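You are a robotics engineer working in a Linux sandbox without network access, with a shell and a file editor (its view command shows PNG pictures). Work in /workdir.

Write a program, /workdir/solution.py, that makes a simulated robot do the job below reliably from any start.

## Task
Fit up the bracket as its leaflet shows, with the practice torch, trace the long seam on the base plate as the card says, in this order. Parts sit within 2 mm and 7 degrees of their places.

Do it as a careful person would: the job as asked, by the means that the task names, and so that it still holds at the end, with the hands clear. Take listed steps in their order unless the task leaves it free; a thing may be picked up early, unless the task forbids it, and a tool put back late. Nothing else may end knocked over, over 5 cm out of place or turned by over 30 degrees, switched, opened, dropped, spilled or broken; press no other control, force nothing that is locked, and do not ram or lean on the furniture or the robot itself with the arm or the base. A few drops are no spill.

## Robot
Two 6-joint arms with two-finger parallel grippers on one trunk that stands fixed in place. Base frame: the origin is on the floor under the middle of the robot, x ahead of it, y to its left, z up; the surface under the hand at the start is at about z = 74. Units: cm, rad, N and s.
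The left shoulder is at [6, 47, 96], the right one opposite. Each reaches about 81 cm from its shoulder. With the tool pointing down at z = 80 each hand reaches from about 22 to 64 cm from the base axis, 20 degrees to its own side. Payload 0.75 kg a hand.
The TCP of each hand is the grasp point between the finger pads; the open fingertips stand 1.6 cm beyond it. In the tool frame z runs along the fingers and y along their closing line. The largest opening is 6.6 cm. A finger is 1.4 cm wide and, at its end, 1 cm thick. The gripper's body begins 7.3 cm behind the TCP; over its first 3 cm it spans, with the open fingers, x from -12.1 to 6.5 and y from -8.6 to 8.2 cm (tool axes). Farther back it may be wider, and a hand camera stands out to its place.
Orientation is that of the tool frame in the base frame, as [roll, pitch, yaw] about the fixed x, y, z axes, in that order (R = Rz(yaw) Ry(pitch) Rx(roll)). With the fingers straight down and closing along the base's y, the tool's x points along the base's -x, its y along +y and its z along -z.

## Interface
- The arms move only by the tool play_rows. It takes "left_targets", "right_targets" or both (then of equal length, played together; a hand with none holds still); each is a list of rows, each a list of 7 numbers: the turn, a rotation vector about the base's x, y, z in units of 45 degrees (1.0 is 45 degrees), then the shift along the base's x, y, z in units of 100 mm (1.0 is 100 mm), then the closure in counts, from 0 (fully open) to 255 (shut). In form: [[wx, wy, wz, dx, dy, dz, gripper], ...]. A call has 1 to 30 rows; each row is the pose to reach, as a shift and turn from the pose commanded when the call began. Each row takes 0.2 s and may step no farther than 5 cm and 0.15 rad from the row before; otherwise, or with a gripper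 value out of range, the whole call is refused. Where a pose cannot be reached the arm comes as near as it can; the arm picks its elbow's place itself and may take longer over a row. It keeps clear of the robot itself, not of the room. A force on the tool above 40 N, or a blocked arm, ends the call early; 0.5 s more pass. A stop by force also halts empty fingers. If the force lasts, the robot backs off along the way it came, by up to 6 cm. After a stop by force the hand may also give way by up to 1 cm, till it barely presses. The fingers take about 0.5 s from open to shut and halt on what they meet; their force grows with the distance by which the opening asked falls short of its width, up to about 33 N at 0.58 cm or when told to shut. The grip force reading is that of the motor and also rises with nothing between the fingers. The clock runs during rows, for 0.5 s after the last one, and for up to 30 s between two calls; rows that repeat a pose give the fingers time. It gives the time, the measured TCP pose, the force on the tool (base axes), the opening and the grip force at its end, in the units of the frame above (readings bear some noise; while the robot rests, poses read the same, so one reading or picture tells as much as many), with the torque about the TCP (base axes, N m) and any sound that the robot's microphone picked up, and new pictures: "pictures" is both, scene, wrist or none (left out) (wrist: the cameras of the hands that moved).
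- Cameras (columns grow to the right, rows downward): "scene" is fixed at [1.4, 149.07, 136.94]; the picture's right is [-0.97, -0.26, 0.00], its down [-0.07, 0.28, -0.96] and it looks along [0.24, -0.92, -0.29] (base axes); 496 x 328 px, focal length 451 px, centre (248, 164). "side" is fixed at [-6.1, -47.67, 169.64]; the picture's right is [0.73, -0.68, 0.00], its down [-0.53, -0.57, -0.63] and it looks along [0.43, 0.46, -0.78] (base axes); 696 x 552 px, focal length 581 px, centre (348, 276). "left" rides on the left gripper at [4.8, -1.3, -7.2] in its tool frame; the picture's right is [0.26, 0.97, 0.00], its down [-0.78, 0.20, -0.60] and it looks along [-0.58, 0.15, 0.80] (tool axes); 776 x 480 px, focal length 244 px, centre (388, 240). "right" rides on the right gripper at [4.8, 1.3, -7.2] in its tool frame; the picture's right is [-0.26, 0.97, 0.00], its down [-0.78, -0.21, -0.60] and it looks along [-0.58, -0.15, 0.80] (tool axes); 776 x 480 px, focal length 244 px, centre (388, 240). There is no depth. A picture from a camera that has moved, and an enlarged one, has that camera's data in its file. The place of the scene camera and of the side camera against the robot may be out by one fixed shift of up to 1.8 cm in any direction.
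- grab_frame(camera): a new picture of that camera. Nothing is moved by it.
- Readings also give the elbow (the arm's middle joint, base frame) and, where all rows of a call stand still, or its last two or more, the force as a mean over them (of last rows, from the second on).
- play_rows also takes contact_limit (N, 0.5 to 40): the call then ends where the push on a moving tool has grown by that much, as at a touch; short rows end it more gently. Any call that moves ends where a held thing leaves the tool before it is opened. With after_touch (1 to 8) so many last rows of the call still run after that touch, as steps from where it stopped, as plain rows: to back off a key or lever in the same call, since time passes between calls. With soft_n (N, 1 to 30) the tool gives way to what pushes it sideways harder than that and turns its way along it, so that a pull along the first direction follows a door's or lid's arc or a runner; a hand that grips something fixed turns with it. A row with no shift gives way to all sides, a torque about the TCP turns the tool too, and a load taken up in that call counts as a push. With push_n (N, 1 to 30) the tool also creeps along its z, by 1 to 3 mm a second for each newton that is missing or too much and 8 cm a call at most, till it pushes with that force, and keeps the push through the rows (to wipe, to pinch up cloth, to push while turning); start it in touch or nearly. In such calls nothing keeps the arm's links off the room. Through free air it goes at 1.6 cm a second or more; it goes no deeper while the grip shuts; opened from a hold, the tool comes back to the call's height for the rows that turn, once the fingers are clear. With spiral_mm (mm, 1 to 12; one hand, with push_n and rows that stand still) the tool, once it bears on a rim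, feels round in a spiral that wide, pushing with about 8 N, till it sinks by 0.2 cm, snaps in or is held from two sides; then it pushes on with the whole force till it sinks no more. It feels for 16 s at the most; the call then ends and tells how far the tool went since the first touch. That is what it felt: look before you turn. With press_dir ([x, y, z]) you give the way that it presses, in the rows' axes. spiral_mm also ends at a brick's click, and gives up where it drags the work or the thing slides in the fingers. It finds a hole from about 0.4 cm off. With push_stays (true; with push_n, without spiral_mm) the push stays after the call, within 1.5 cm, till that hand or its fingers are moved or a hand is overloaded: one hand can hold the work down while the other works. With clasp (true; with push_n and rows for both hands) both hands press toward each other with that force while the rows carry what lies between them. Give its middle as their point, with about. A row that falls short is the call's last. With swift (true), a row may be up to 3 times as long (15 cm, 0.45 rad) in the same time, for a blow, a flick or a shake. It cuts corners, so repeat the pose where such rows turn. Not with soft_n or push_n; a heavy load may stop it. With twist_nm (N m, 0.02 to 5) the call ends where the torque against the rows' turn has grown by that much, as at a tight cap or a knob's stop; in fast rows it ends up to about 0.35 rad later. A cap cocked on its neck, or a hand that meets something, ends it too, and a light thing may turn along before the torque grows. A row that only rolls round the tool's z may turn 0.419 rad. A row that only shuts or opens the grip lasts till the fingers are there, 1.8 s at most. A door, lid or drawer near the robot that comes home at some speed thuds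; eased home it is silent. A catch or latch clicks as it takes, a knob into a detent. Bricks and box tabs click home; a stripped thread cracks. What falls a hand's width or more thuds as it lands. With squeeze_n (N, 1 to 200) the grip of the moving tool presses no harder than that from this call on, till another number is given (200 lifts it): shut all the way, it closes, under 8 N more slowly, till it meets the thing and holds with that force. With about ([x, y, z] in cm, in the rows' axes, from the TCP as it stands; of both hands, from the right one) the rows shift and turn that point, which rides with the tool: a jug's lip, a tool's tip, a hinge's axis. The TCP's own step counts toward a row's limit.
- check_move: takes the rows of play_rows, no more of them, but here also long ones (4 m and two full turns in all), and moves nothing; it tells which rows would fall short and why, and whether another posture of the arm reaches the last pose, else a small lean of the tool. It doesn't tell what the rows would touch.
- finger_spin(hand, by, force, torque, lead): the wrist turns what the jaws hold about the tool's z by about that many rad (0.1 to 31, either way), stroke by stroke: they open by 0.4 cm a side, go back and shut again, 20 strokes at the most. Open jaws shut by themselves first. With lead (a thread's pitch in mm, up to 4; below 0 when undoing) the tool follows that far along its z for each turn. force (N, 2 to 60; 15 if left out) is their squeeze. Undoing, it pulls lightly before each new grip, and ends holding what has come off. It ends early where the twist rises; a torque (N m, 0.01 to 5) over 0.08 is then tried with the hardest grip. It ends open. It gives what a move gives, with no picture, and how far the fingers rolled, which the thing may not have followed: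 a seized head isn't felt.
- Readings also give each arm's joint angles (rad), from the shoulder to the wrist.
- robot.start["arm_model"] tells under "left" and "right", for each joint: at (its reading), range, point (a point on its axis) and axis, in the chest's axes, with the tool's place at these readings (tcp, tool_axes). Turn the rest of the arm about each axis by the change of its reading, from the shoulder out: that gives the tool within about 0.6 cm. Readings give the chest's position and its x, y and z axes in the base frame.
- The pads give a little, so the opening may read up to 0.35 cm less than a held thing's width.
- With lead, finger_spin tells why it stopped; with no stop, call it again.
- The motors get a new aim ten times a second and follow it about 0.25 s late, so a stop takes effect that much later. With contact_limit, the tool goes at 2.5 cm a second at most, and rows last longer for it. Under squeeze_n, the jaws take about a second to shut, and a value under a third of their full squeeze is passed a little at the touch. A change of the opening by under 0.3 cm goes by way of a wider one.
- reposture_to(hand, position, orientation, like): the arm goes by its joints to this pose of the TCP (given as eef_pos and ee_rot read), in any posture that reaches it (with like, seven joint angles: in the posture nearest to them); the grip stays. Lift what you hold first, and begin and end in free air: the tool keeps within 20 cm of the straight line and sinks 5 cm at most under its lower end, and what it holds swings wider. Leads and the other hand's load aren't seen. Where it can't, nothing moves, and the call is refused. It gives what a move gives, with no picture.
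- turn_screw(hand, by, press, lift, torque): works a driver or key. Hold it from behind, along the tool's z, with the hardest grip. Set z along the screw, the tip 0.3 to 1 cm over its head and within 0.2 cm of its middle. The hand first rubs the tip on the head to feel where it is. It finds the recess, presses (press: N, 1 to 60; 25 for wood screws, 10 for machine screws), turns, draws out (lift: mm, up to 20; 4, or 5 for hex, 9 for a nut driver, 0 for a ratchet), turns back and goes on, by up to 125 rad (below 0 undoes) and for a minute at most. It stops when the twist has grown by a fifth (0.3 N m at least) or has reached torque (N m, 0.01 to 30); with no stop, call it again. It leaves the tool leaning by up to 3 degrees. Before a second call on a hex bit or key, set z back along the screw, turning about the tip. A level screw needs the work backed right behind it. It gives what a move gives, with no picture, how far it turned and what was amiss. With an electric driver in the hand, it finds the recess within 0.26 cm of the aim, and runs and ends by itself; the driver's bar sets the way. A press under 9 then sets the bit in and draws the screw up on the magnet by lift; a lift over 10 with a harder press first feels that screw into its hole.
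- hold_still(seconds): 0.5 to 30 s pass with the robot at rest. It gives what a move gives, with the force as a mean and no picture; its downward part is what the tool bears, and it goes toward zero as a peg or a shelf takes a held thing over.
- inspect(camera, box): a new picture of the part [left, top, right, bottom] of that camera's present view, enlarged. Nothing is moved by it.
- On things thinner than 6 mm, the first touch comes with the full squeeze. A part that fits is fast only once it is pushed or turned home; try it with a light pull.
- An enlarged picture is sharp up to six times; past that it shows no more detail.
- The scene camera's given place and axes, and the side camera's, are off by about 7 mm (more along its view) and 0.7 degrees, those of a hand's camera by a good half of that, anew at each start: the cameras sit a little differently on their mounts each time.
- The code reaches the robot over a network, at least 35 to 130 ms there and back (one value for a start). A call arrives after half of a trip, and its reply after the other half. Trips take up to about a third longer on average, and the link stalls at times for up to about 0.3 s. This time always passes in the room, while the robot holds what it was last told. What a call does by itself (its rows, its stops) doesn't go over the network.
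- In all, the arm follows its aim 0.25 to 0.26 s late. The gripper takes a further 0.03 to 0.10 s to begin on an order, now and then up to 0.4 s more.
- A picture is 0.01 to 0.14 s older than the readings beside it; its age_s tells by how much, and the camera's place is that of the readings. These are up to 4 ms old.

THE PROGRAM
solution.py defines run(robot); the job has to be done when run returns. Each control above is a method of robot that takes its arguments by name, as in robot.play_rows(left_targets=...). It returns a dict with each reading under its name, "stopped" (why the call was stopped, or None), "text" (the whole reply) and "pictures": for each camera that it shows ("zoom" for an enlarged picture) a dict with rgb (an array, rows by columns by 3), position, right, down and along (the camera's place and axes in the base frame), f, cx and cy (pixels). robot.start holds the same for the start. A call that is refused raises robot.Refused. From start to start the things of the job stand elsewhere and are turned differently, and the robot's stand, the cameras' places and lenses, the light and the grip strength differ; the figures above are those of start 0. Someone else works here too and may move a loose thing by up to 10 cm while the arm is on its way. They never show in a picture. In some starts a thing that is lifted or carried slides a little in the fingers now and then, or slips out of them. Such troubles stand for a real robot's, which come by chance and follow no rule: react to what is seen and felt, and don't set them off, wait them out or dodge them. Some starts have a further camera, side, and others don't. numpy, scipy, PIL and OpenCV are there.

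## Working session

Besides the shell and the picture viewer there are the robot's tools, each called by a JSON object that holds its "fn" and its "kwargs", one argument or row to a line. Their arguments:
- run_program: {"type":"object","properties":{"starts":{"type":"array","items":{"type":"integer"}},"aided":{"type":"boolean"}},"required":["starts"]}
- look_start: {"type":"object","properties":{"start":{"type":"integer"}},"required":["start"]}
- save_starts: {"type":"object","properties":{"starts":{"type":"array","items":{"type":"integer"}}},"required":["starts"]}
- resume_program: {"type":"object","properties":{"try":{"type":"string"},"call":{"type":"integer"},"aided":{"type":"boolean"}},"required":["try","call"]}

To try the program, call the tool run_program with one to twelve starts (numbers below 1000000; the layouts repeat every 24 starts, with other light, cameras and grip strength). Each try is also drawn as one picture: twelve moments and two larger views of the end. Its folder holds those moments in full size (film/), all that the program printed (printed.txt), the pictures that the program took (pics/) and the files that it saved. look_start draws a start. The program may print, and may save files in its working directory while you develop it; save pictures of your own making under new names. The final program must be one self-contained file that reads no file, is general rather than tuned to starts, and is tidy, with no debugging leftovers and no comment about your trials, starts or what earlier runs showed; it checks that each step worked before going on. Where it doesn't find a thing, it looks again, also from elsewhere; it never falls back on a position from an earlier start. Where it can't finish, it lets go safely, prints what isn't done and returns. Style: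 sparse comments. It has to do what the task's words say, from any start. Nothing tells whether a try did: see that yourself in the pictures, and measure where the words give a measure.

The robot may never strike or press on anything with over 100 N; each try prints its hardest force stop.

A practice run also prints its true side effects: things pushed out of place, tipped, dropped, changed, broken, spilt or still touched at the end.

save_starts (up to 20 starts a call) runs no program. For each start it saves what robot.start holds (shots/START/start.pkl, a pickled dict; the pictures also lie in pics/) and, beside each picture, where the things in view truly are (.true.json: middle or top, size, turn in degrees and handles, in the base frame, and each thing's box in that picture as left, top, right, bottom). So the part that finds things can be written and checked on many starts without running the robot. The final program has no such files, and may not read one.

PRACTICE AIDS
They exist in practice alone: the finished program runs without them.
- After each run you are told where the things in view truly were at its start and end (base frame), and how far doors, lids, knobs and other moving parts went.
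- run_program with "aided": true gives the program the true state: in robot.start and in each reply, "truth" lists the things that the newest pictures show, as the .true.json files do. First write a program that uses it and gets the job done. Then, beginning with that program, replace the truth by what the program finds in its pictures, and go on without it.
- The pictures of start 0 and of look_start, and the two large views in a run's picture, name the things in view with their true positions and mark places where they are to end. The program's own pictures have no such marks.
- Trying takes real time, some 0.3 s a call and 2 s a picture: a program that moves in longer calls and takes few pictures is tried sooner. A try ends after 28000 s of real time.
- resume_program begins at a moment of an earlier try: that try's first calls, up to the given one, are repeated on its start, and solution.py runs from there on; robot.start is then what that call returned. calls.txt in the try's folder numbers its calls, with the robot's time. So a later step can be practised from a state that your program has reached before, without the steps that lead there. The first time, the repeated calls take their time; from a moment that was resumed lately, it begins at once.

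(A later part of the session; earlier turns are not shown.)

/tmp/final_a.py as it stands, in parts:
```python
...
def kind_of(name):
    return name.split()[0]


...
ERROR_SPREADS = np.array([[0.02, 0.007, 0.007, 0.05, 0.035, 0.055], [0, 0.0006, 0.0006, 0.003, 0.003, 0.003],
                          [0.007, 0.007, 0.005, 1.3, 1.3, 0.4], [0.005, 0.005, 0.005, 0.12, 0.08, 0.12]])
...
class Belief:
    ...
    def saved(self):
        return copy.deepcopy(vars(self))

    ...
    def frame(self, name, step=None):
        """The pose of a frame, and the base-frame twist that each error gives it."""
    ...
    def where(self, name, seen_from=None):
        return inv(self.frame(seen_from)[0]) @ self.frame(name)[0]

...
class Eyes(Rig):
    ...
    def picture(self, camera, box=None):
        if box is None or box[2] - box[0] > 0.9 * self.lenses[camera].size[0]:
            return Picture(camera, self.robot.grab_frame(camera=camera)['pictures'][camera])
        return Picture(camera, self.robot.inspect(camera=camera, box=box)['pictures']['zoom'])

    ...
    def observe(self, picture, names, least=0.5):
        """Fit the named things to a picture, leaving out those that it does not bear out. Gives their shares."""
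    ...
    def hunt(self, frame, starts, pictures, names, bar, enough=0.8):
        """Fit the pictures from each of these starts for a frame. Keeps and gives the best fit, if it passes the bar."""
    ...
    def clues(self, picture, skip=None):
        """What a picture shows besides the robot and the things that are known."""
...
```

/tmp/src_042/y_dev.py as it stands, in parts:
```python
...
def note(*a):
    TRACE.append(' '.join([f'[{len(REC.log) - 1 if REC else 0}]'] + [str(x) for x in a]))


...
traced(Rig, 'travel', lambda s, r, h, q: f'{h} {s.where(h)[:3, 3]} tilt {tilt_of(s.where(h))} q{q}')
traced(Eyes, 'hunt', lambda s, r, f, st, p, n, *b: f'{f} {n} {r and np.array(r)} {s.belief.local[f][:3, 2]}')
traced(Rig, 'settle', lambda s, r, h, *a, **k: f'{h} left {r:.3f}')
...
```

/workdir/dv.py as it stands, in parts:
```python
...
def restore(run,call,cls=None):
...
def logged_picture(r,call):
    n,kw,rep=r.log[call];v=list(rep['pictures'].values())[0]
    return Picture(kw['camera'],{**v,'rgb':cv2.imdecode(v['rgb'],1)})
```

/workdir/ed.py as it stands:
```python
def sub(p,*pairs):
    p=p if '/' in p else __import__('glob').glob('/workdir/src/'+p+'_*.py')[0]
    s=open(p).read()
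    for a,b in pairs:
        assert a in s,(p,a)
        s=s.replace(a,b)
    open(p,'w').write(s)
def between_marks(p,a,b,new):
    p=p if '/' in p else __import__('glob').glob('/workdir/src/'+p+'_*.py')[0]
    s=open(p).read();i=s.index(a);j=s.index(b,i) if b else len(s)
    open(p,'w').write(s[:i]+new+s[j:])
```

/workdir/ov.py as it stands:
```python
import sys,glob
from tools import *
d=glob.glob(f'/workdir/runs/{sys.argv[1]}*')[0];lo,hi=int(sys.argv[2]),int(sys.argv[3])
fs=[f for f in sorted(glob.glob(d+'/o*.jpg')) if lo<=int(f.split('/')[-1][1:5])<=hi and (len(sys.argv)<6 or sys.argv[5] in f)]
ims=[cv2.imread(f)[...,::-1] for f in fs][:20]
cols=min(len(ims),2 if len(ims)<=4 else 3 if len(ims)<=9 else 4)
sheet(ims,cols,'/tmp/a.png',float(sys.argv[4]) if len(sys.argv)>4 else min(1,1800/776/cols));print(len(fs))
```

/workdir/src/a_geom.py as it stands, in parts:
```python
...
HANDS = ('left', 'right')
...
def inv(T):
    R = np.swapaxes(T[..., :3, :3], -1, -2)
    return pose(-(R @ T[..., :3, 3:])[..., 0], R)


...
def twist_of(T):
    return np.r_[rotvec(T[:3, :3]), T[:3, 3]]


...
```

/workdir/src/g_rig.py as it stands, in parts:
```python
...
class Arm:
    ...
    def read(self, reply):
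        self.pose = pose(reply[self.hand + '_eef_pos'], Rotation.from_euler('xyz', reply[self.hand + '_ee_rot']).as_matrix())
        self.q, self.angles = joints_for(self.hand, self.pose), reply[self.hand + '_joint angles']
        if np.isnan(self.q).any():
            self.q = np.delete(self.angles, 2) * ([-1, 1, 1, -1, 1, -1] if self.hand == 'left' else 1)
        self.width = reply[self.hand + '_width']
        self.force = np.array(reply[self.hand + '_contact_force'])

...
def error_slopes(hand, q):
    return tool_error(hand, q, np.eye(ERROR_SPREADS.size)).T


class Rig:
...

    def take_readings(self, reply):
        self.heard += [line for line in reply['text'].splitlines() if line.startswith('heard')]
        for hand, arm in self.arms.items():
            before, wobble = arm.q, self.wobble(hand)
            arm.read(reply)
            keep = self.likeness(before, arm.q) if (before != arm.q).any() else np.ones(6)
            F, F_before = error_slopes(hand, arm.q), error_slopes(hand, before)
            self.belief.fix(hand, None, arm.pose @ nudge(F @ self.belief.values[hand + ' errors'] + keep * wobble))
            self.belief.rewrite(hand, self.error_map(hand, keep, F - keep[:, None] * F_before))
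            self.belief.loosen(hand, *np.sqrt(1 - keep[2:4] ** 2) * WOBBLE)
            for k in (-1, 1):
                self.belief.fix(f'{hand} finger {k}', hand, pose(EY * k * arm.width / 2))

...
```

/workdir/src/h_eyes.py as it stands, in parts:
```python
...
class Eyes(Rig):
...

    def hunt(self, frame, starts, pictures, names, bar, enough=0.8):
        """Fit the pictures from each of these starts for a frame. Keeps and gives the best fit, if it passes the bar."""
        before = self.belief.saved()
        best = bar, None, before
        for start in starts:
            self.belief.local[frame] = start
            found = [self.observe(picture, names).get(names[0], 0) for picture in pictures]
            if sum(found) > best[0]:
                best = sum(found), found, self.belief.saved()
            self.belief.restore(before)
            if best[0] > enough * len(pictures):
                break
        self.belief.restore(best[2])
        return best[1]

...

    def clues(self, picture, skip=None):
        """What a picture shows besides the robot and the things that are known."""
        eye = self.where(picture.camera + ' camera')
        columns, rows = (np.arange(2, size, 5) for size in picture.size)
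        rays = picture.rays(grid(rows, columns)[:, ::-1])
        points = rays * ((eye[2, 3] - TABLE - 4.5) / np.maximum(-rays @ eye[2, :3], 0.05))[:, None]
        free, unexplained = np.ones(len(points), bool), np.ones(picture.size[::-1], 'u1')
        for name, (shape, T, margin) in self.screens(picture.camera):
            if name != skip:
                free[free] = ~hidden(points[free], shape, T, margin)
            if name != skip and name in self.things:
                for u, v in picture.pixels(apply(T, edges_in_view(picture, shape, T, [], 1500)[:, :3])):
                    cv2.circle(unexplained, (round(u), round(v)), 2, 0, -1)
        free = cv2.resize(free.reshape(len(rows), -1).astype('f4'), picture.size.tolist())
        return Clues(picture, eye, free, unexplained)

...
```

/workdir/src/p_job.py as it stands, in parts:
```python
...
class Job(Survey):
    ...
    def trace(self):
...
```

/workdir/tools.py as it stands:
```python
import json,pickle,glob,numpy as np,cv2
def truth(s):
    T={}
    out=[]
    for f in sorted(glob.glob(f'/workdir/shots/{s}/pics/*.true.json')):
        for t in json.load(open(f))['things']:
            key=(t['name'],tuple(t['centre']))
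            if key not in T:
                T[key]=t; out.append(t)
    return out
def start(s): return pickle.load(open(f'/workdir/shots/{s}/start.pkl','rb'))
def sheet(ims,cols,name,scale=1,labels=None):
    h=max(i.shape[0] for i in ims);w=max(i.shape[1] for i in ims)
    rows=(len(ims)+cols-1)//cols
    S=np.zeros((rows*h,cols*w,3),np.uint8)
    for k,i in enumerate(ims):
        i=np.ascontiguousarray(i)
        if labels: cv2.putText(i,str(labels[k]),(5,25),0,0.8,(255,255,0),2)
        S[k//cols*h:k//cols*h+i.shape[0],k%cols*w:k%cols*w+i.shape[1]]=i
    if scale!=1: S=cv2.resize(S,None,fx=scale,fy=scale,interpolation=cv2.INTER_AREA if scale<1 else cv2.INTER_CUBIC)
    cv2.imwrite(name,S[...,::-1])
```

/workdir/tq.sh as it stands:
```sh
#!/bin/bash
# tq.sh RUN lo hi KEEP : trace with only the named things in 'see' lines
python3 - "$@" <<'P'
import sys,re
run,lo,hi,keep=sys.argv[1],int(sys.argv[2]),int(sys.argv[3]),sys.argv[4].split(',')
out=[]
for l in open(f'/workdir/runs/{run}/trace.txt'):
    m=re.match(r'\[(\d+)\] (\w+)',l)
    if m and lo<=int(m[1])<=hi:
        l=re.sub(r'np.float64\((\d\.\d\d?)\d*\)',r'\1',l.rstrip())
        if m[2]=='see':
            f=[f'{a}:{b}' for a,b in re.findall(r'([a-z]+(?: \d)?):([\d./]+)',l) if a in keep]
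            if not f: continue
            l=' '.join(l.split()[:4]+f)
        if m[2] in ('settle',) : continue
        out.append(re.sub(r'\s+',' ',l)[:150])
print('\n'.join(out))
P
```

View /tmp/a.png

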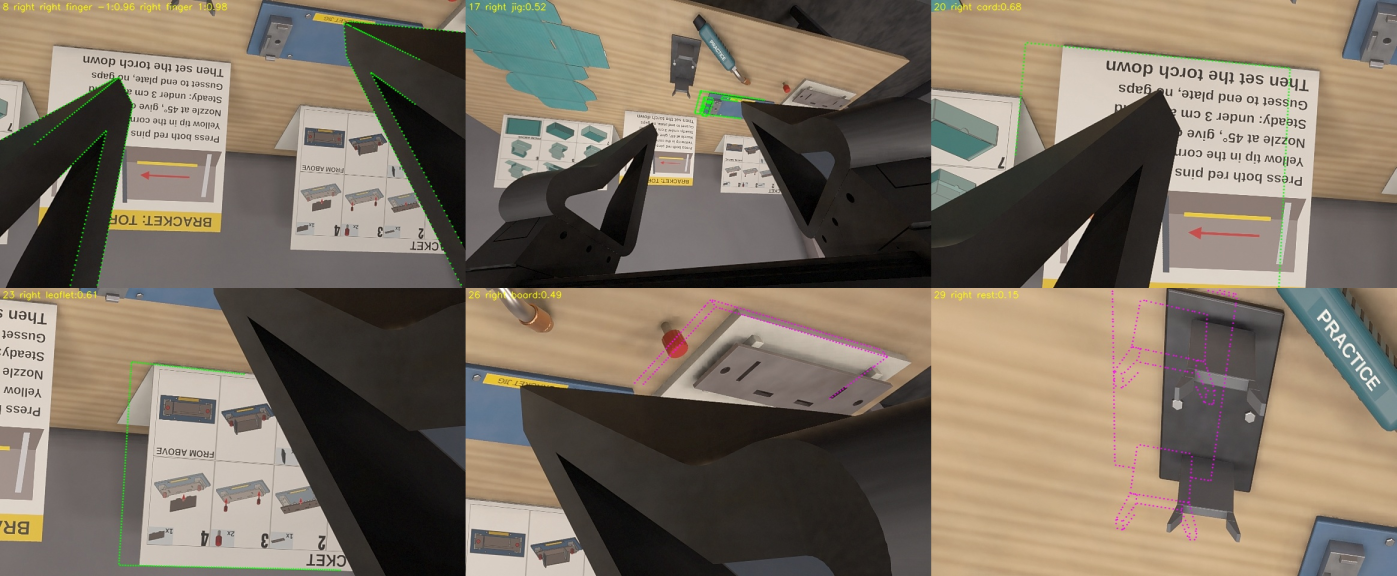

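```bash
cd /workdir; grep -h "hunt \(left\|right\) \[" runs/03[4-9]_*/trace.txt runs/04[01]_*/trace.txt | awk '{print $2,$5}' | sed 's/\[0.*/ok/' | sort | uniq -c; for d in runs/03[6-9]_* runs/04[01]_*; do echo -n "$(basename $d): "; grep -m3 -A0 "see \(left\|right\) x1.0 jig" $d/trace.txt | head -2 | awk '{printf "%s %s %s | ", $1,$3,$5}'; echo; done
```

```text
      7 hunt None
036_start115: [18] left jig:0.69/0.01 | [18] right jig:0.69/0.01 | 
036_start118: [18] left jig:0.74/0.01 | [18] right jig:0.78/0.02 | 
037_start105: [17] left jig:0.71/0.02 | [17] right jig:0.79/0.01 | 
037_start115: [18] left jig:0.69/0.01 | [18] right jig:0.68/0.02 | 
038_start116: [17] left jig:0.75/0.01 | [17] right jig:0.73/0.01 | 
038_start118: [18] left jig:0.72/0.01 | [18] right jig:0.77/0.01 | 
039_start114: [15] left jig:0.76/0.02 | [15] right jig:0.74/0.01 | 
039_start115: [16] left jig:0.68/0.03 | [16] right jig:0.69/0.02 | 
039_start116: [17] left jig:0.75/0.02 | [17] right jig:0.71/0.01 | 
039_start119: [16] left jig:0.82/0.03 | [16] right jig:0.79/0.01 | 
040_start115: [16] left jig:0.69/0.01 | [16] right jig:0.69/0.01 | 
040_start122: [17] left jig:0.70/0.01 | [17] right jig:0.72/0.00 | 
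040_start123: [17] left jig:0.81/0.01 | [17] right jig:0.78/0.00 | 
040_start124: [17] left jig:0.41/0.00 | [17] right jig:0.82/0.01 | 
040_start125: [17] left jig:0.74/0.01 | [17] right jig:0.77/0.01 | 
040_start126: [17] left jig:0.76/0.01 | [17] right jig:0.80/0.01 | 
041_start127: [16] left jig:0.79/0.01 | [16] right jig:0.77/0.02 | 
041_start128: [17] left jig:0.79/0.01 | [17] right jig:0.69/0.01 | 
041_start129: [17] left jig:0.81/0.01 | [17] right jig:0.82/0.01 | 
041_start130: [17] left jig:0.78/0.01 | [17] right jig:0.80/0.01 | 
041_start131: [16] left jig:0.77/0.02 | [16] right jig:0.78/0.01 | 
041_start132: [17] left jig:0.73/0.02 | [17] right jig:0.70/0.02 | 
041_start133: [17] left jig:0.76/0.01 | [17] right jig:0.72/0.01 | 
041_start134: [17] left jig:0.76/0.02 | [17] right jig:0.78/0.02 | 
```

```bash
cd /workdir; cat > /tmp/x1.py <<'P'
import sys,time; sys.path.insert(0,'/workdir')
import dv
from dv import *
dv.note=lambda *a:None
def doubt(r,hand,s):
    G=np.zeros((len(r.belief.P),24))
    G[r.belief.span[hand+' errors']]=np.eye(24); G[r.belief.span[hand]]=error_slopes(hand,r.arms[hand].q)
    r.belief.P+=s*s*G@G.T
for run,call in [('043_start138',c) for c in (80,84,89,108,111,114,120,167,395,444)]+[('040_start115',764)]:
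    r=restore(run,call)
    k=max(i for i in range(call+1) if r.log[i][1].get('camera')=='right')
    pic=logged_picture(r,k)
    hand='right'
    T0=r.where(hand).copy()
    s=r.belief.saved()
    print(call,k,'zoom',round(pic.f/r.lenses[hand].f,1))
    for w in (0,0.2,0.5,1):
        r.belief.restore(s); doubt(r,hand,w); t=time.time()
        f=r.observe(pic,r.things)
        f={a:b for a,b in f.items() if 'pin' not in a and r.belief.parent[a]!=hand}
        print('  ',w,round(np.mean(list(f.values())),2),{a:round(float(b),2) for a,b in f.items()},twist_of(inv(T0)@r.where(hand)).round(2),round(time.time()-t,1))
P
python3 /tmp/x1.py | cut -c1-220
```

```text
80 79 zoom 1.4
   0 0.39 {'jig': 0.3, 'card': 0.77, 'leaflet': 0.11, 'board': 0.45, 'base': 0.58, 'web': 0.21, 'end': 0.29} [ 0.    0.   -0.    0.01  0.02 -0.05] 1.3
   0.2 0.85 {'jig': 0.82, 'card': 0.83, 'leaflet': 0.96, 'board': 0.91, 'base': 0.85, 'web': 0.8, 'end': 0.74} [ 0.01 -0.02  0.   -0.01 -1.2  -1.19] 0.4
   0.5 0.84 {'jig': 0.82, 'card': 0.83, 'leaflet': 0.98, 'board': 0.85, 'base': 0.86, 'web': 0.85, 'end': 0.73} [ 0.02 -0.02 -0.    0.   -1.17 -1.16] 0.4
   1 0.85 {'jig': 0.82, 'card': 0.84, 'leaflet': 0.98, 'board': 0.91, 'base': 0.85, 'web': 0.81, 'end': 0.71} [ 0.02 -0.02  0.    0.   -1.19 -1.24] 0.4
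84 84 zoom 1.4
   0 0.3 {'jig': 0.29, 'card': 0.71, 'leaflet': 0.16, 'board': 0.32, 'base': 0.55, 'web': 0.05, 'end': 0.26, 'gusset': 0.09} [-0.    0.    0.01 -0.4   0.19  0.07] 1.3
   0.2 0.87 {'jig': 0.83, 'card': 0.85, 'leaflet': 0.94, 'board': 0.91, 'base': 0.84, 'web': 0.96, 'end': 0.77} [ 0.01 -0.02  0.01 -0.27 -1.01 -1.3 ] 0.4
   0.5 0.87 {'jig': 0.83, 'card': 0.86, 'leaflet': 0.94, 'board': 0.91, 'base': 0.84, 'web': 0.96, 'end': 0.75} [ 0.01 -0.03  0.01 -0.27 -1.05 -1.34] 0.4
   1 0.89 {'jig': 0.85, 'card': 0.85, 'leaflet': 0.94, 'board': 0.98, 'base': 0.84, 'web': 0.92, 'end': 0.82} [ 0.01 -0.03  0.01 -0.29 -1.12 -1.35] 0.4
89 89 zoom 1.3
   0 0.39 {'jig': 0.36, 'card': 0.68, 'leaflet': 0.18, 'board': 0.24, 'base': 0.53, 'end': 0.36} [-0.    0.    0.    0.02  0.03 -0.05] 0.9
   0.2 0.38 {'jig': 0.39, 'card': 0.68, 'leaflet': 0.3, 'board': 0.24, 'base': 0.54, 'web': 0.13, 'end': 0.38} [-0.    0.    0.    0.04  0.09 -0.11] 1.4
   0.5 0.88 {'jig': 0.87, 'card': 0.81, 'leaflet': 0.94, 'board': 0.9, 'base': 0.9, 'end': 0.84} [ 0.01 -0.03 -0.    0.19 -1.24 -1.46] 0.4
   1 0.88 {'jig': 0.87, 'card': 0.85, 'leaflet': 0.94, 'board': 0.89, 'base': 0.9, 'end': 0.83} [ 0.01 -0.03 -0.    0.19 -1.24 -1.45] 0.4
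108 107 zoom 1.0
   0 0.46 {'jig': 0.41, 'card': 0.75, 'leaflet': 0.58, 'board': 0.36, 'rest': 0.25, 'base': 0.71, 'torch': 0.2} [ 0.    0.    0.   -0.05  0.02  0.01] 0.4
   0.2 0.82 {'jig': 0.75, 'card': 0.91, 'leaflet': 0.92, 'board': 0.78, 'rest': 0.69, 'base': 0.85, 'torch': 0.83} [ 0.03  0.    0.01  1.58 -1.67 -0.4 ] 0.3
   0.5 0.82 {'jig': 0.72, 'card': 0.92, 'leaflet': 0.91, 'board': 0.8, 'rest': 0.71, 'base': 0.85, 'torch': 0.84} [ 0.02 -0.    0.01  1.75 -1.72 -0.37] 0.4
   1 0.83 {'jig': 0.73, 'card': 0.92, 'leaflet': 0.9, 'board': 0.79, 'rest': 0.72, 'base': 0.87, 'torch': 0.84} [ 0.02 -0.    0.01  1.79 -1.74 -0.34] 0.4
111 110 zoom 2.6
   0 0.3 {'jig': 0.36, 'board': 0.12, 'rest': 0.18, 'base': 0.69, 'torch': 0.15} [ 0. -0.  0.  0.  0.  0.] 1.0
   0.2 0.82 {'jig': 0.88, 'board': 0.92, 'rest': 0.67, 'base': 0.95, 'torch': 0.71} [ 0.02  0.    0.01  1.49 -1.74 -0.55] 0.6
   0.5 0.84 {'jig': 0.89, 'board': 0.92, 'rest': 0.72, 'base': 0.94, 'torch': 0.72} [ 0.02 -0.01  0.01  1.89 -1.74 -0.38] 0.4
   1 0.85 {'jig': 0.89, 'board': 0.93, 'rest': 0.73, 'base': 0.94, 'torch': 0.75} [ 0.02 -0.01  0.01  2.05 -1.76 -0.25] 0.3
114 113 zoom 3.3
   0 0.51 {'jig': 0.52, 'leaflet': 0.91, 'board': 0.18, 'base': 0.72, 'torch': 0.23} [ 0.   -0.    0.    0.05  0.03  0.02] 0.6
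   0.2 0.58 {'jig': 0.52, 'leaflet': 0.96, 'board': 0.51, 'base': 0.68, 'torch': 0.23} [ 0.01  0.    0.01  0.29 -0.04 -0.06] 1.2
   0.5 0.77 {'jig': 0.7, 'leaflet': 0.99, 'board': 0.86, 'base': 0.96, 'torch': 0.32} [ 0.03  0.    0.01  1.55 -1.67 -0.64] 1.2
   1 0.86 {'jig': 0.7, 'leaflet': 0.97, 'board': 0.85, 'base': 0.96, 'torch': 0.8} [ 0.02 -0.    0.01  1.71 -1.8  -0.49] 0.6
120 119 zoom 3.4
   0 0.34 {'jig': 0.18, 'card': 0.67, 'leaflet': 0.21, 'rest': 0.13, 'base': 0.53} [-0.   -0.   -0.    0.01 -0.01 -0.  ] 0.3
   0.2 0.34 {'jig': 0.19, 'card': 0.69, 'leaflet': 0.2, 'rest': 0.11, 'base': 0.52} [-0.    0.    0.   -0.23 -0.12  0.15] 1.4
   0.5 0.87 {'jig': 0.83, 'card': 0.98, 'leaflet': 0.97, 'rest': 0.64, 'base': 0.93} [ 0.02 -0.    0.01  1.81 -1.99 -0.53] 0.4
   1 0.87 {'jig': 0.82, 'card': 0.98, 'leaflet': 0.98, 'rest': 0.67, 'base': 0.91} [ 0.02 -0.01  0.01  1.99 -1.98 -0.45] 0.4
167 167 zoom 3.1
   0 0.57 {'jig': 0.47, 'leaflet': 0.96, 'board': 0.71, 'base': 0.58, 'web': 0.65, 'end': 0.41, 'gusset': 0.19} [ 0.   -0.   -0.    0.05 -0.   -0.05] 0.9
   0.2 0.89 {'jig': 0.83, 'leaflet': 0.95, 'board': 0.85, 'base': 0.9, 'web': 0.76, 'end': 0.98, 'gusset': 0.97} [ 0.    0.    0.    0.21  0.16 -0.92] 0.4
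   0.5 0.9 {'jig': 0.81, 'leaflet': 0.95, 'board': 0.85, 'base': 0.93, 'web': 0.78, 'end': 0.98, 'gusset': 0.99} [ 0.    0.01  0.    0.21  0.19 -0.98] 0.5
   1 0.9 {'jig': 0.83, 'leaflet': 0.95, 'board': 0.84, 'base': 0.93, 'web': 0.78, 'end': 0.98, 'gusset': 0.98} [ 0.    0.01  0.    0.21  0.19 -0.98] 0.6
395 395 zoom 1.9
   0 0.46 {'jig': 0.55, 'leaflet': 0.82, 'board': 0.32, 'base': 0.72, 'web': 0.78, 'end': 0.19, 'gusset': 0.17, 'torch': 0.15} [ 0.   -0.02 -0.01  0.14  0.09 -0.16] 1.7
   0.2 0.55 {'jig': 0.57, 'leaflet': 0.92, 'board': 0.38, 'base': 0.74, 'web': 0.73, 'end': 0.45, 'gusset': 0.38, 'torch': 0.22} [-0.   -0.01 -0.01  0.09  0.66 -0.52] 2.3
   0.5 0.89 {'jig': 0.88, 'leaflet': 0.9, 'board': 0.88, 'base': 0.84, 'web': 0.97, 'end': 0.9, 'gusset': 0.93, 'torch': 0.82} [ 0.02 -0.01  0.    0.61 -1.08 -1.42] 0.5
   1 0.89 {'jig': 0.87, 'leaflet': 0.9, 'board': 0.88, 'base': 0.84, 'web': 0.97, 'end': 0.89, 'gusset': 0.93, 'torch': 0.82} [ 0.02 -0.01  0.    0.61 -1.08 -1.42] 0.5
444 444 zoom 1.9
   0 0.49 {'jig': 0.58, 'leaflet': 0.89, 'board': 0.23, 'base': 0.73, 'web': 0.75, 'gusset': 0.13, 'torch': 0.12} [ 0.   -0.    0.    0.01  0.03  0.03] 0.9
   0.2 0.56 {'jig': 0.66, 'leaflet': 0.93, 'board': 0.58, 'base': 0.67, 'web': 0.72, 'gusset': 0.2, 'torch': 0.18} [ 0.01 -0.    0.01  0.26 -0.78 -0.25] 1.4
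   0.5 0.87 {'jig': 0.84, 'leaflet': 0.92, 'board': 0.84, 'base': 0.84, 'web': 0.96, 'gusset': 0.84, 'torch': 0.82} [ 0.01  0.    0.01  0.48 -1.2  -1.31] 0.5
   1 0.87 {'jig': 0.84, 'leaflet': 0.92, 'board': 0.84, 'base': 0.84, 'web': 0.96, 'gusset': 0.85, 'torch': 0.82} [ 0.01  0.    0.01  0.48 -1.21 -1.31] 0.5Traceback (most recent call last):
  File "/tmp/x1.py", line 10, in <module>
    r=restore(run,call)
  File "/workdir/dv.py", line 16, in restore
    d=glob.glob(f'/workdir/runs/{run}*'.replace('$*',''))[0];L=pickle.load(open(d+'/log.pkl','rb'));S=pickle.load(open(d+'/states.pkl','rb'))
                                                                                                      ~~~~~~~~~~~^^^^^^^^^^^^^^^^^^^^^^^^^^^^
EOFError: Ran out of input
```

```bash
cd /workdir; python3 - <<'P'
import glob,re,numpy as np
v={}
for d in sorted(glob.glob('/workdir/runs/0[34]*')):
    try: L=open(d+'/trace.txt').read().split('\n')
    except: continue
    for l in L:
        m=re.match(r'\[(\d+)\] see (left|right|side) x1.0 jig:([\d.]+)/[\d.]+$',l)
        if m and int(m[1])<40: v.setdefault(m[2],[]).append(float(m[3]))
for k,a in v.items(): print(k,len(a),sorted(a)[:14])
P
cat ed.py; sed -n 110,125p src/g_rig.py; grep -n "take_in\|\.observe(" src/[a-w]*.py
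```

```text
left 72 [0.41, 0.59, 0.61, 0.63, 0.64, 0.64, 0.68, 0.68, 0.69, 0.69, 0.69, 0.69, 0.7, 0.7]
right 72 [0.52, 0.61, 0.62, 0.62, 0.65, 0.65, 0.66, 0.66, 0.67, 0.68, 0.68, 0.69, 0.69, 0.69]
side 37 [0.6, 0.7, 0.72, 0.75, 0.75, 0.76, 0.77, 0.77, 0.77, 0.77, 0.78, 0.78, 0.79, 0.79]
def sub(p,*pairs):
    p=p if '/' in p else __import__('glob').glob('/workdir/src/'+p+'_*.py')[0]
    s=open(p).read()
    for a,b in pairs:
        assert a in s,(p,a)
        s=s.replace(a,b)
    open(p,'w').write(s)
def between_marks(p,a,b,new):
    p=p if '/' in p else __import__('glob').glob('/workdir/src/'+p+'_*.py')[0]
    s=open(p).read();i=s.index(a);j=s.index(b,i) if b else len(s)
    open(p,'w').write(s[:i]+new+s[j:])
        middle = apply(self.where(name), shape_of(name).corners.mean(0))
        self.last_seen[name] = self.hints[name] = np.r_[middle[:2], TABLE + 2]
        for thing in [name] + [child for child in self.things if self.belief.parent[child] == name]:
            self.belief.attach(thing, None)

    def lose(self, name):
        self.forget(name)
        raise Lost(f'the {name} is not where it was')

    def check_hold(self, hand, why=''):
        name = self.held(hand)
        if name and (self.arms[hand].width < 0.12 or 'left the tool' in why):
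            self.lose(name)

    def weight(self, hand):
        return WEIGHT[kind_of(self.held(hand))] if self.held(hand) else 0
src/h_eyes.py:66:            found = [self.observe(picture, names).get(names[0], 0) for picture in pictures]
src/h_eyes.py:80:    def take_in(self, picture):
src/h_eyes.py:82:        hand, found = picture.camera, self.observe(picture, self.things)
src/h_eyes.py:89:                    found = self.observe(picture, self.things)
src/h_eyes.py:112:        return self.take_in(self.picture(camera))
src/h_eyes.py:117:            self.observe(picture, [f'{hand} finger {k}' for k in (-1, 1)])
src/m_skills.py:72:        shares = [self.take_in(picture).get(name) for picture in self.close_ups(cameras, self.outline(name), 4)]
src/m_skills.py:160:        shares = {picture.camera: self.take_in(picture).get(name) for picture in in_turn}
src/m_skills.py:255:                self.take_in(picture)
src/n_survey.py:83:                shares = [self.observe(picture, [name]).get(name) for picture in pictures]
src/n_survey.py:158:        overviews = [picture for picture in overviews if max(self.observe(picture, sure).values(), default=0) >= 0.5]
src/n_survey.py:167:                    found = {thing: share for thing, share in self.take_in(picture).items() if thing == name or share >= 0.72}
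src/p_job.py:42:            if self.take_in(picture).get('base', 0) >= 0.6:
```

```bash
cd /workdir; cat > /tmp/e1.py <<'P'
import sys; sys.path.insert(0,'/workdir')
from ed import *
between_marks('h','    def take_in(self, picture):','    def clues(self','''    def bearings(self, hand, found):
        """How well a hand's picture bears out the room: NaN where it shows too little of it to tell."""
        shares = [share for name, share in found.items() if self.belief.parent[name] not in HANDS and kind_of(name) != 'pin']
        return np.mean(shares) if hand in HANDS and (len(shares) > 1 or 'jig' in found) else np.nan

    def take_in(self, picture, names=None, least=0.5):
        """Fit what is known to a picture. Where a hand's camera has lost its bearings, take them anew."""
        hand, names, before = picture.camera, names or self.things, self.belief.saved()
        found = self.observe(picture, names, least)
        if self.bearings(hand, found) < 0.58:
            after = self.belief.saved()
            self.belief.restore(before)
            self.doubt(hand)
            again = self.observe(picture, names, least)
            note('bearings', hand, self.bearings(hand, found), self.bearings(hand, again))
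            if self.bearings(hand, again) > 0.7:
                found = again
            else:
                self.belief.restore(after)
        if max(found.values(), default=0) > 0.7:
            self.shown.update(found)
        return found

''')
sub('g',('''    def take_readings(self, reply):''','''    def doubt(self, hand):
        """Take an arm's errors to be far less well known than they seemed."""
        G = np.zeros((len(self.belief.P), ERROR_SPREADS.size))
        G[self.belief.span[hand + ' errors']] = np.eye(ERROR_SPREADS.size)
        G[self.belief.span[hand]] = error_slopes(hand, self.arms[hand].q)
        self.belief.P += 0.6 * G @ G.T

    def take_readings(self, reply):'''))
sub('n',("if max(self.observe(picture, sure).values(), default=0) >= 0.5]","if max(self.take_in(picture, sure, 0.56).values(), default=0) >= 0.56]"))
P
python3 /tmp/e1.py; cat mk.py; grep -n "names or" src/*.py
```

```text
import sys,glob,re
src=''.join(open(f).read() for f in sorted(glob.glob('/workdir/src/[a-w]_*.py')))
if len(sys.argv)>1: src+=open('/workdir/src/y_dev.py').read()+''.join('\n'+open(f).read() for f in sys.argv[1:])
else: src=re.sub(r'(?m)^ *note\(.*\n','',src)
compile(src,'solution.py','exec');open('/workdir/solution.py','w').write(src);print(src.count('\n'),'lines')
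src/h_eyes.py:87:        hand, names, before = picture.camera, names or self.things, self.belief.saved()
```

```bash
cd /workdir; grep -n "hunt(" src/*.py; cat > /tmp/e1.py <<'P'
import sys; sys.path.insert(0,'/workdir')
from ed import *
sub('h',('def hunt(self, frame, starts, pictures, names, bar, enough=0.8):','def hunt(self, name, starts, pictures, bar, enough=0.8):'),
 ('from each of these starts for a frame.','from each of these starts for a thing.'),
 ('self.belief.local[frame] = start','self.belief.local[name] = start'),
 ('self.observe(picture, names).get(names[0], 0) for','self.observe(picture, [name]).get(name, 0) for'))
import re,glob
for f in glob.glob('/workdir/src/[m-p]_*.py'):
    s=open(f).read()
    t=re.sub(r'(self\.hunt\(.*?), \[name\], ',r'\1, ',s)
    if t!=s: open(f,'w').write(t)
sub('/workdir/src/y_dev.py',("lambda s, r, f, st, p, n, *b: f'{f} {n} {r","lambda s, r, f, *b: f'{f} {r"))
P
python3 /tmp/e1.py; grep -n "hunt(" src/*.py ex/e7.py ex/e9.py; cat ex/e7.py; python3 mk.py ex/e7.py
```

```text
src/h_eyes.py:60:    def hunt(self, frame, starts, pictures, names, bar, enough=0.8):
src/m_skills.py:105:        shares = self.hunt(name, [T, now] if differs else [T], pictures, [name], -1)
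src/m_skills.py:111:                better = self.hunt(name, starts, pictures, [name], sum(shares) + margin)
src/m_skills.py:170:            found = self.hunt(name, slides @ self.where(name, hand), pictures[::-1], [name], bar)
src/m_skills.py:235:            self.hunt(name, self.belief.local[name] @ LOOKALIKES[name], pictures, [name], 0, 1)
src/h_eyes.py:60:    def hunt(self, name, starts, pictures, bar, enough=0.8):
src/m_skills.py:105:        shares = self.hunt(name, [T, now] if differs else [T], pictures, -1)
src/m_skills.py:111:                better = self.hunt(name, starts, pictures, sum(shares) + margin)
src/m_skills.py:170:            found = self.hunt(name, slides @ self.where(name, hand), pictures[::-1], bar)
src/m_skills.py:235:            self.hunt(name, self.belief.local[name] @ LOOKALIKES[name], pictures, 0, 1)
_init=Job.__init__
def init(self,robot):
    _init(self,robot)
    if robot.start['left_eef_pos'][1]>40: self.lenses.pop('side',0)
Job.__init__=init
_run=run
def run(robot): harness(robot,_run)
2714 lines
```

{"fn": "run_program", "kwargs": {
  "starts": [138,162],
  "aided": true
}}

```text
start 138: the program ran to its end; ended at 1398 s after 706 calls; force stops 0; side effects: none; picture: runs/044_start138/film.png
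truly, at the start (base frame, cm): base plate middle [45.6, 35.0, 76.7], turned -94.0 degrees; web plate middle [67.0, 33.5, 77.9], turned -94.0 degrees; small gusset middle [56.8, 37.4, 77.5], turned -4.0 degrees; end plate middle [56.9, 31.0, 78.2], turned -4.0 degrees; red lock pin middle [63.5, 30.7, 77.4], turned -93.0 degrees; red lock pin middle [42.8, 17.3, 76.2], turned -46.0 degrees; practice torch middle [37.8, -5.5, 75.5], turned -34.0 degrees; cream parts board middle [55.1, 34.3, 75.7], turned -94.0 degrees
truly, at the end (base frame, cm): base plate middle [56.6, 6.0, 77.1], turned -90.0 degrees; web plate middle [58.2, 6.4, 80.1], turned -90.0 degrees; small gusset middle [56.1, 11.7, 79.7], turned 0.0 degrees; end plate middle [56.6, -1.2, 80.4], turned 0.0 degrees; red lock pin middle [56.6, 15.7, 77.6], turned -143.0 degrees; red lock pin middle [56.6, -3.7, 77.6], turned -132.0 degrees; practice torch middle [47.6, -29.9, 75.5], turned -91.0 degrees; teal mailer left inner wall middle [43.6, -43.4, 74.1], turned to -0.0 degrees (shut 90.0, open 0.0); teal mailer left front ear middle [35.7, -50.8, 74.1], turned to -0.0 degrees (shut 90.0, open 0.0); teal mailer left wall top middle [43.6, -46.5, 74.1], turned to -0.0 degrees (shut 90.0, open 0.0); teal mailer left outer wall middle [43.6, -49.7, 74.1], turned to -0.0 degrees (shut 90.0, open 0.0); teal mailer left back ear middle [51.5, -50.8, 74.1], turned to 0.0 degrees (shut 90.0, open 0.0); cream parts board middle [55.1, 34.3, 75.7], turned -94.0 degrees; teal mailer front wall middle [35.6, -62.0, 74.1], turned to 0.0 degrees (shut 90.0, open 0.0); teal mailer middle [43.6, -62.0, 74.1], turned -90.0 degrees
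truly, parts that move: teal mailer left inner wall turns from 90 (shut) to 0 (open) degrees: -0 at the start, -0 to -0 on the way, -0 at the end; teal mailer left wall top turns from 90 (shut) to 0 (open) degrees: -0 at the start, -0 to -0 on the way, -0 at the end; teal mailer left outer wall turns from 90 (shut) to 0 (open) degrees: -0 at the start, -0 to -0 on the way, -0 at the end; teal mailer left back ear turns from 90 (shut) to 0 (open) degrees: 0 at the start, 0 to 0 on the way, 0 at the end; teal mailer left front ear turns from 90 (shut) to 0 (open) degrees: -0 at the start, -0 to -0 on the way, -0 at the end; teal mailer left lid wing turns from 90 (shut) to 0 (open) degrees: 0 at the start, 0 to 0 on the way, 0 at the end; teal mailer front wall turns from 90 (shut) to 0 (open) degrees: 0 at the start, 0 to 0 on the way, 0 at the end; teal mailer back wall turns from 90 (shut) to 0 (open) degrees: -0 at the start, -0 to -0 on the way, -0 at the end

start 162: the program ran to its end; ended at 808 s after 474 calls; force stops 0; side effects: none; picture: runs/044_start162/film.png
truly, at the start (base frame, cm): base plate middle [45.6, 35.0, 76.7], turned -94.0 degrees; web plate middle [67.0, 33.5, 77.9], turned -94.0 degrees; small gusset middle [56.8, 37.4, 77.5], turned -4.0 degrees; end plate middle [56.8, 31.0, 78.2], turned -4.0 degrees; red lock pin middle [63.5, 30.7, 77.4], turned -93.0 degrees; red lock pin middle [42.8, 17.3, 76.2], turned -46.0 degrees; practice torch middle [37.8, -5.5, 75.5], turned -34.0 degrees; cream parts board middle [55.1, 34.4, 75.7], turned -94.0 degrees
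truly, at the end (base frame, cm): base plate middle [56.6, 6.0, 77.1], turned -90.0 degrees; web plate middle [58.2, 6.4, 80.1], turned -90.0 degrees; small gusset middle [56.0, 11.8, 79.7], turned 0.0 degrees; end plate middle [56.6, -1.1, 80.4], turned 0.0 degrees; red lock pin middle [56.6, 15.7, 77.6], turned -143.0 degrees; red lock pin middle [56.6, -3.7, 77.6], turned 9.0 degrees; practice torch middle [40.5, 5.3, 75.5], turned 159.0 degrees; teal mailer left inner wall middle [43.6, -43.4, 74.1], turned to -0.0 degrees (shut 90.0, open 0.0); teal mailer left front ear middle [35.7, -50.7, 74.1], turned to -0.0 degrees (shut 90.0, open 0.0); teal mailer left wall top middle [43.6, -46.5, 74.1], turned to -0.0 degrees (shut 90.0, open 0.0); teal mailer left outer wall middle [43.6, -49.7, 74.1], turned to -0.0 degrees (shut 90.0, open 0.0); teal mailer left back ear middle [51.5, -50.7, 74.1], turned to 0.0 degrees (shut 90.0, open 0.0); cream parts board middle [55.1, 34.4, 75.7], turned -94.0 degrees; teal mailer front wall middle [35.6, -62.0, 74.1], turned to 0.0 degrees (shut 90.0, open 0.0); teal mailer middle [43.6, -62.0, 74.1], turned -90.0 degrees
truly, parts that move: teal mailer left inner wall turns from 90 (shut) to 0 (open) degrees: -0 at the start, -0 to -0 on the way, -0 at the end; teal mailer left wall top turns from 90 (shut) to 0 (open) degrees: -0 at the start, -0 to -0 on the way, -0 at the end; teal mailer left back ear turns from 90 (shut) to 0 (open) degrees: 0 at the start, 0 to 0 on the way, 0 at the end; teal mailer left outer wall turns from 90 (shut) to 0 (open) degrees: -0 at the start, -0 to -0 on the way, -0 at the end; teal mailer left lid wing turns from 90 (shut) to 0 (open) degrees: 0 at the start, 0 to 0 on the way, 0 at the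 end; teal mailer left front ear turns from 90 (shut) to 0 (open) degrees: -0 at the start, -0 to -0 on the way, -0 at the end; teal mailer front wall turns from 90 (shut) to 0 (open) degrees: 0 at the start, 0 to 0 on the way, 0 at the end
```

```bash
cd /workdir; python3 sm.py 044; grep -h "bearings" runs/044*/trace.txt; cat runs/044*/printed.txt; python3 bead.py 044_start138 044_start162; cat bead.py | head -40
```

```text
start138 |49 base |87 pin 0 snap |134 pin 0 snap |181 web |220 gusset |255 end passR passL passR passL passR passL passR passL passR !445 Troubleno way to bring end to its place |459 end passL slid |491 end passR passL |567 seam passL tip0.34 passR bead1.0/1.0 cpu207
start162 |49 base |87 pin 0 snap |129 pin 0 snap |173 web slid |229 gusset |269 end passR passL |353 seam passL tip0.3 bead1.0/1.0 cpu145
[17] bearings right 0.5096661555183017 0.8101772547518805
[403] bearings left 0.30032783179770617 0.4938868422448037
044_start138 ['634:-4.2..0.5 gaps 1']
044_start162 ['432:-4.2..5.3 gaps 3']
import sys
from dv import *
for run in sys.argv[1:]:
    r=restore(run+'$',10**6); L=r.log; S=pickle.load(open(f'runs/{run}/states.pkl','rb'))
    xs=np.arange(-5.5,6.9,0.1);out=[]
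    for i in range(len(L)-1,max(len(L)-110,0),-1):
        n,kw,rep=L[i]
        if n!='inspect' or i+1 not in S: continue
        s=S[i+1] if L[i+1][0] in('inspect','grab_frame') else S.get(i)
        if s is None: continue
        r.belief.__dict__.update(s['belief']);r.belief.P=r.belief.P.astype(float);r.things=s['things']
        for h in HANDS: r.arms[h].__dict__.update(s['arms'][h])
        if 'base' not in r.things: continue
        P=logged_picture(r,i);T=r.where('base',P.camera+' camera')
        pts=apply(T,np.c_[xs,0*xs+1.2,0*xs+0.45]);vis=P.shows(pts)
        for n,b in r.screens(P.camera): vis&=~hidden(pts,*b)
        if vis.mean()<0.9 or P.f/pts[:,2].mean()<15: continue
        y=cv2.remap(tint_of(P.blurred(1),YELLOW),P.pixels(pts)[None].astype('f4'),None,cv2.INTER_LINEAR)[0]
        on=xs[y>0.5]
        if len(on): out.append(f"{i}:{on[0]:.1f}..{on[-1]:.1f} gaps {int(round((on[-1]-on[0])*10))+1-len(on)}")
        if len(out)==2: break
    print(run,out)
```

```bash
cd /workdir; ./tq.sh 044_start138 255 330 end | cut -c1-140 | head -90; python3 ov.py 044_start138 625 706 0.5
```

```text
[255] see right x2.8 end:0.85/0.01
[255] hunt web [0.87 0.84 0.83] [-0. -0. 1.]
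[255] hunt gusset [0.84 0.79 0.82] [-0.01 0. 1. ]
[255] seated [-0.01 0. 0.01 0.12 -0.03 0.02]
[255] STEP end
[255] plan end 6.2 pick left w0.5 c1.3 z[ 0.87 0. -0.5 ] p[-0.57 0. 5.42]
[256] grip left 2.1 -> 2.05 F[ 1.2 -2.1 -0.4]
[259] travel left [51.85 31.05 82.29] tilt 60 q[-0.43 0.5 2.18 2.5 0.65 -2.93]
[260] see left x1.6 end:0.92/0.11
[261] slide left miss [-0.11 0.02 -0.16] F[-0.7 0.1 -0.4]
[262] see left x1.5 end:0.91/0.05
[264] slide left miss [-0.02 0.03 -0. ] F[0.2 1. 0. ]
[265] grip left 0.0 -> 0.42 F[ 1.1 -0.8 -0.3]
[266] slide left miss [ 0.16 -0.09 0.31] F[ 0.7 -0.6 -1.5]
[267] see left x1.2 end:0.81/0.05
[267] plan end 8.4 pass right w0.5 c1.0 z[0. 0. 1.] p[2. 0. 1.35] (1.4s)
[270] travel left [43.63 -0.56 90.76] tilt 60 q[-0.62 0.68 1.4 -1.37 0.88 -1.12]
[271] grip right 2.1 -> 2.12 F[-2.9 -1.1 -0.8]
[274] travel right [41.61 -8.84 92.43] tilt 60 q[0.62 0.34 1.97 1.79 0.56 0.7 ]
[276] see right x1.7 end:0.76/0.31
[276] see left x1.2 end:0.77/0.07
[277] slide right miss [-0.07 -0.01 -0.03] F[-1. 0.2 -0.5]
[279] see right x1.7 end:0.76/0.04
[279] see left x1.2 end:0.77/0.00
[280] slide right miss [ 0.03 -0.02 0.01] F[-0.1 0.4 -0.1]
[281] grip right 0.0 -> 0.45 F[ 0.2 0.6 -0.8]
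[284] grip left 2.0 -> 2.03 F[-0.3 0.4 -0.3]
[285] slide left miss [ 0.09 -0. 0.11] F[ 0.2 -0.1 -1. ]
[287] see left x1.7 end:0.81/0.22
[287] see right x1.3 end:0.61/0.05
[287] plan end 5.3 pass left w0.5 c1.3 z[ 0.87 0. -0.5 ] p[-1.14 0. 4.71] (1.6s)
[289] travel left [ 33.06 39.63 110.54] tilt 21 q[-0.25 -0.45 1.9 0. 1.35 0. ]
[290] travel right [42.92 -5.26 90.63] tilt 60 q[0.68 0.45 1.84 1.8 0.51 0.72]
[291] grip left 2.1 -> 2.11 F[0.5 0.7 0.8]
[293] travel left [43.66 2.49 93.42] tilt 61 q[-0.57 0.58 1.48 -1.35 0.94 -1.12]
[295] see left x1.7 end:0.84/0.20
[295] see right x1.3 end:0.59/0.12
[296] slide left miss [-0.05 -0.03 -0.03] F[-2.4 0.9 -0.7]
[298] see left x1.6 end:0.79/0.03
[298] see right x1.3 end:0.58/0.00
[299] slide left miss [-0. -0.02 -0.02] F[ 0.7 0.1 -0.8]
[300] grip left 0.0 -> 0.38 F[-2.2 0.6 0. ]
[303] grip right 2.1 -> 2.04 F[ 0.5 0.1 -0.8]
[304] slide right miss [-0. -0.03 0.04] F[ 1. 0.2 -1.3]
[306] see right x1.7 end:0.73/0.27
[306] see left x1.3 end:0.76/0.04
[306] plan end 8.3 pass right w0.5 c1.0 z[0. 0. 1.] p[2. 0. 1.35] (1.6s)
[308] travel right [ 34.02 -40.37 110.66] tilt 20 q[ 0.25 -0.45 1.9 0. 1.35 0. ]
[309] travel left [42.61 11.59 91.71] tilt 75 q[-0.34 0.69 1.54 -1.42 1.43 -0.36]
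[310] grip right 2.1 -> 2.04 F[-0.8 0.3 -0.1]
[313] travel right [37.31 6.07 93.71] tilt 56 q[ 1.19 0.58 1.43 -1.16 0.6 -2.45]
[315] see right x1.8 end:0.78/0.29
[315] see left x1.3 end:0.75/0.05
[316] slide right miss [-0.01 0.06 0.05] F[-1.3 -2.3 -0.6]
[318] see right x1.8 end:0.76/0.12
[318] see left x1.3 end:0.76/0.02
[319] slide right miss [ 0.07 -0.05 -0.04] F[ 0.5 0.4 -1. ]
[320] grip right 0.0 -> 0.46 F[0.9 2.2 1. ]
[323] grip left 2.0 -> 1.95 F[-1.4 0.1 -0.7]
[324] slide left miss [0.01 0.01 0.11] F[ 2. -0.9 0. ]
[326] see left x1.7 end:0.81/0.39
[326] see right x1.4 end:0.59/0.07
[326] plan end 5.3 pass left w0.5 c1.3 z[ 0.87 0. -0.5 ] p[-1.14 0. 4.71] (1.4s)
[328] travel left [ 33.17 39.65 110.49] tilt 20 q[-0.25 -0.45 1.9 0. 1.35 0. ]
41
```

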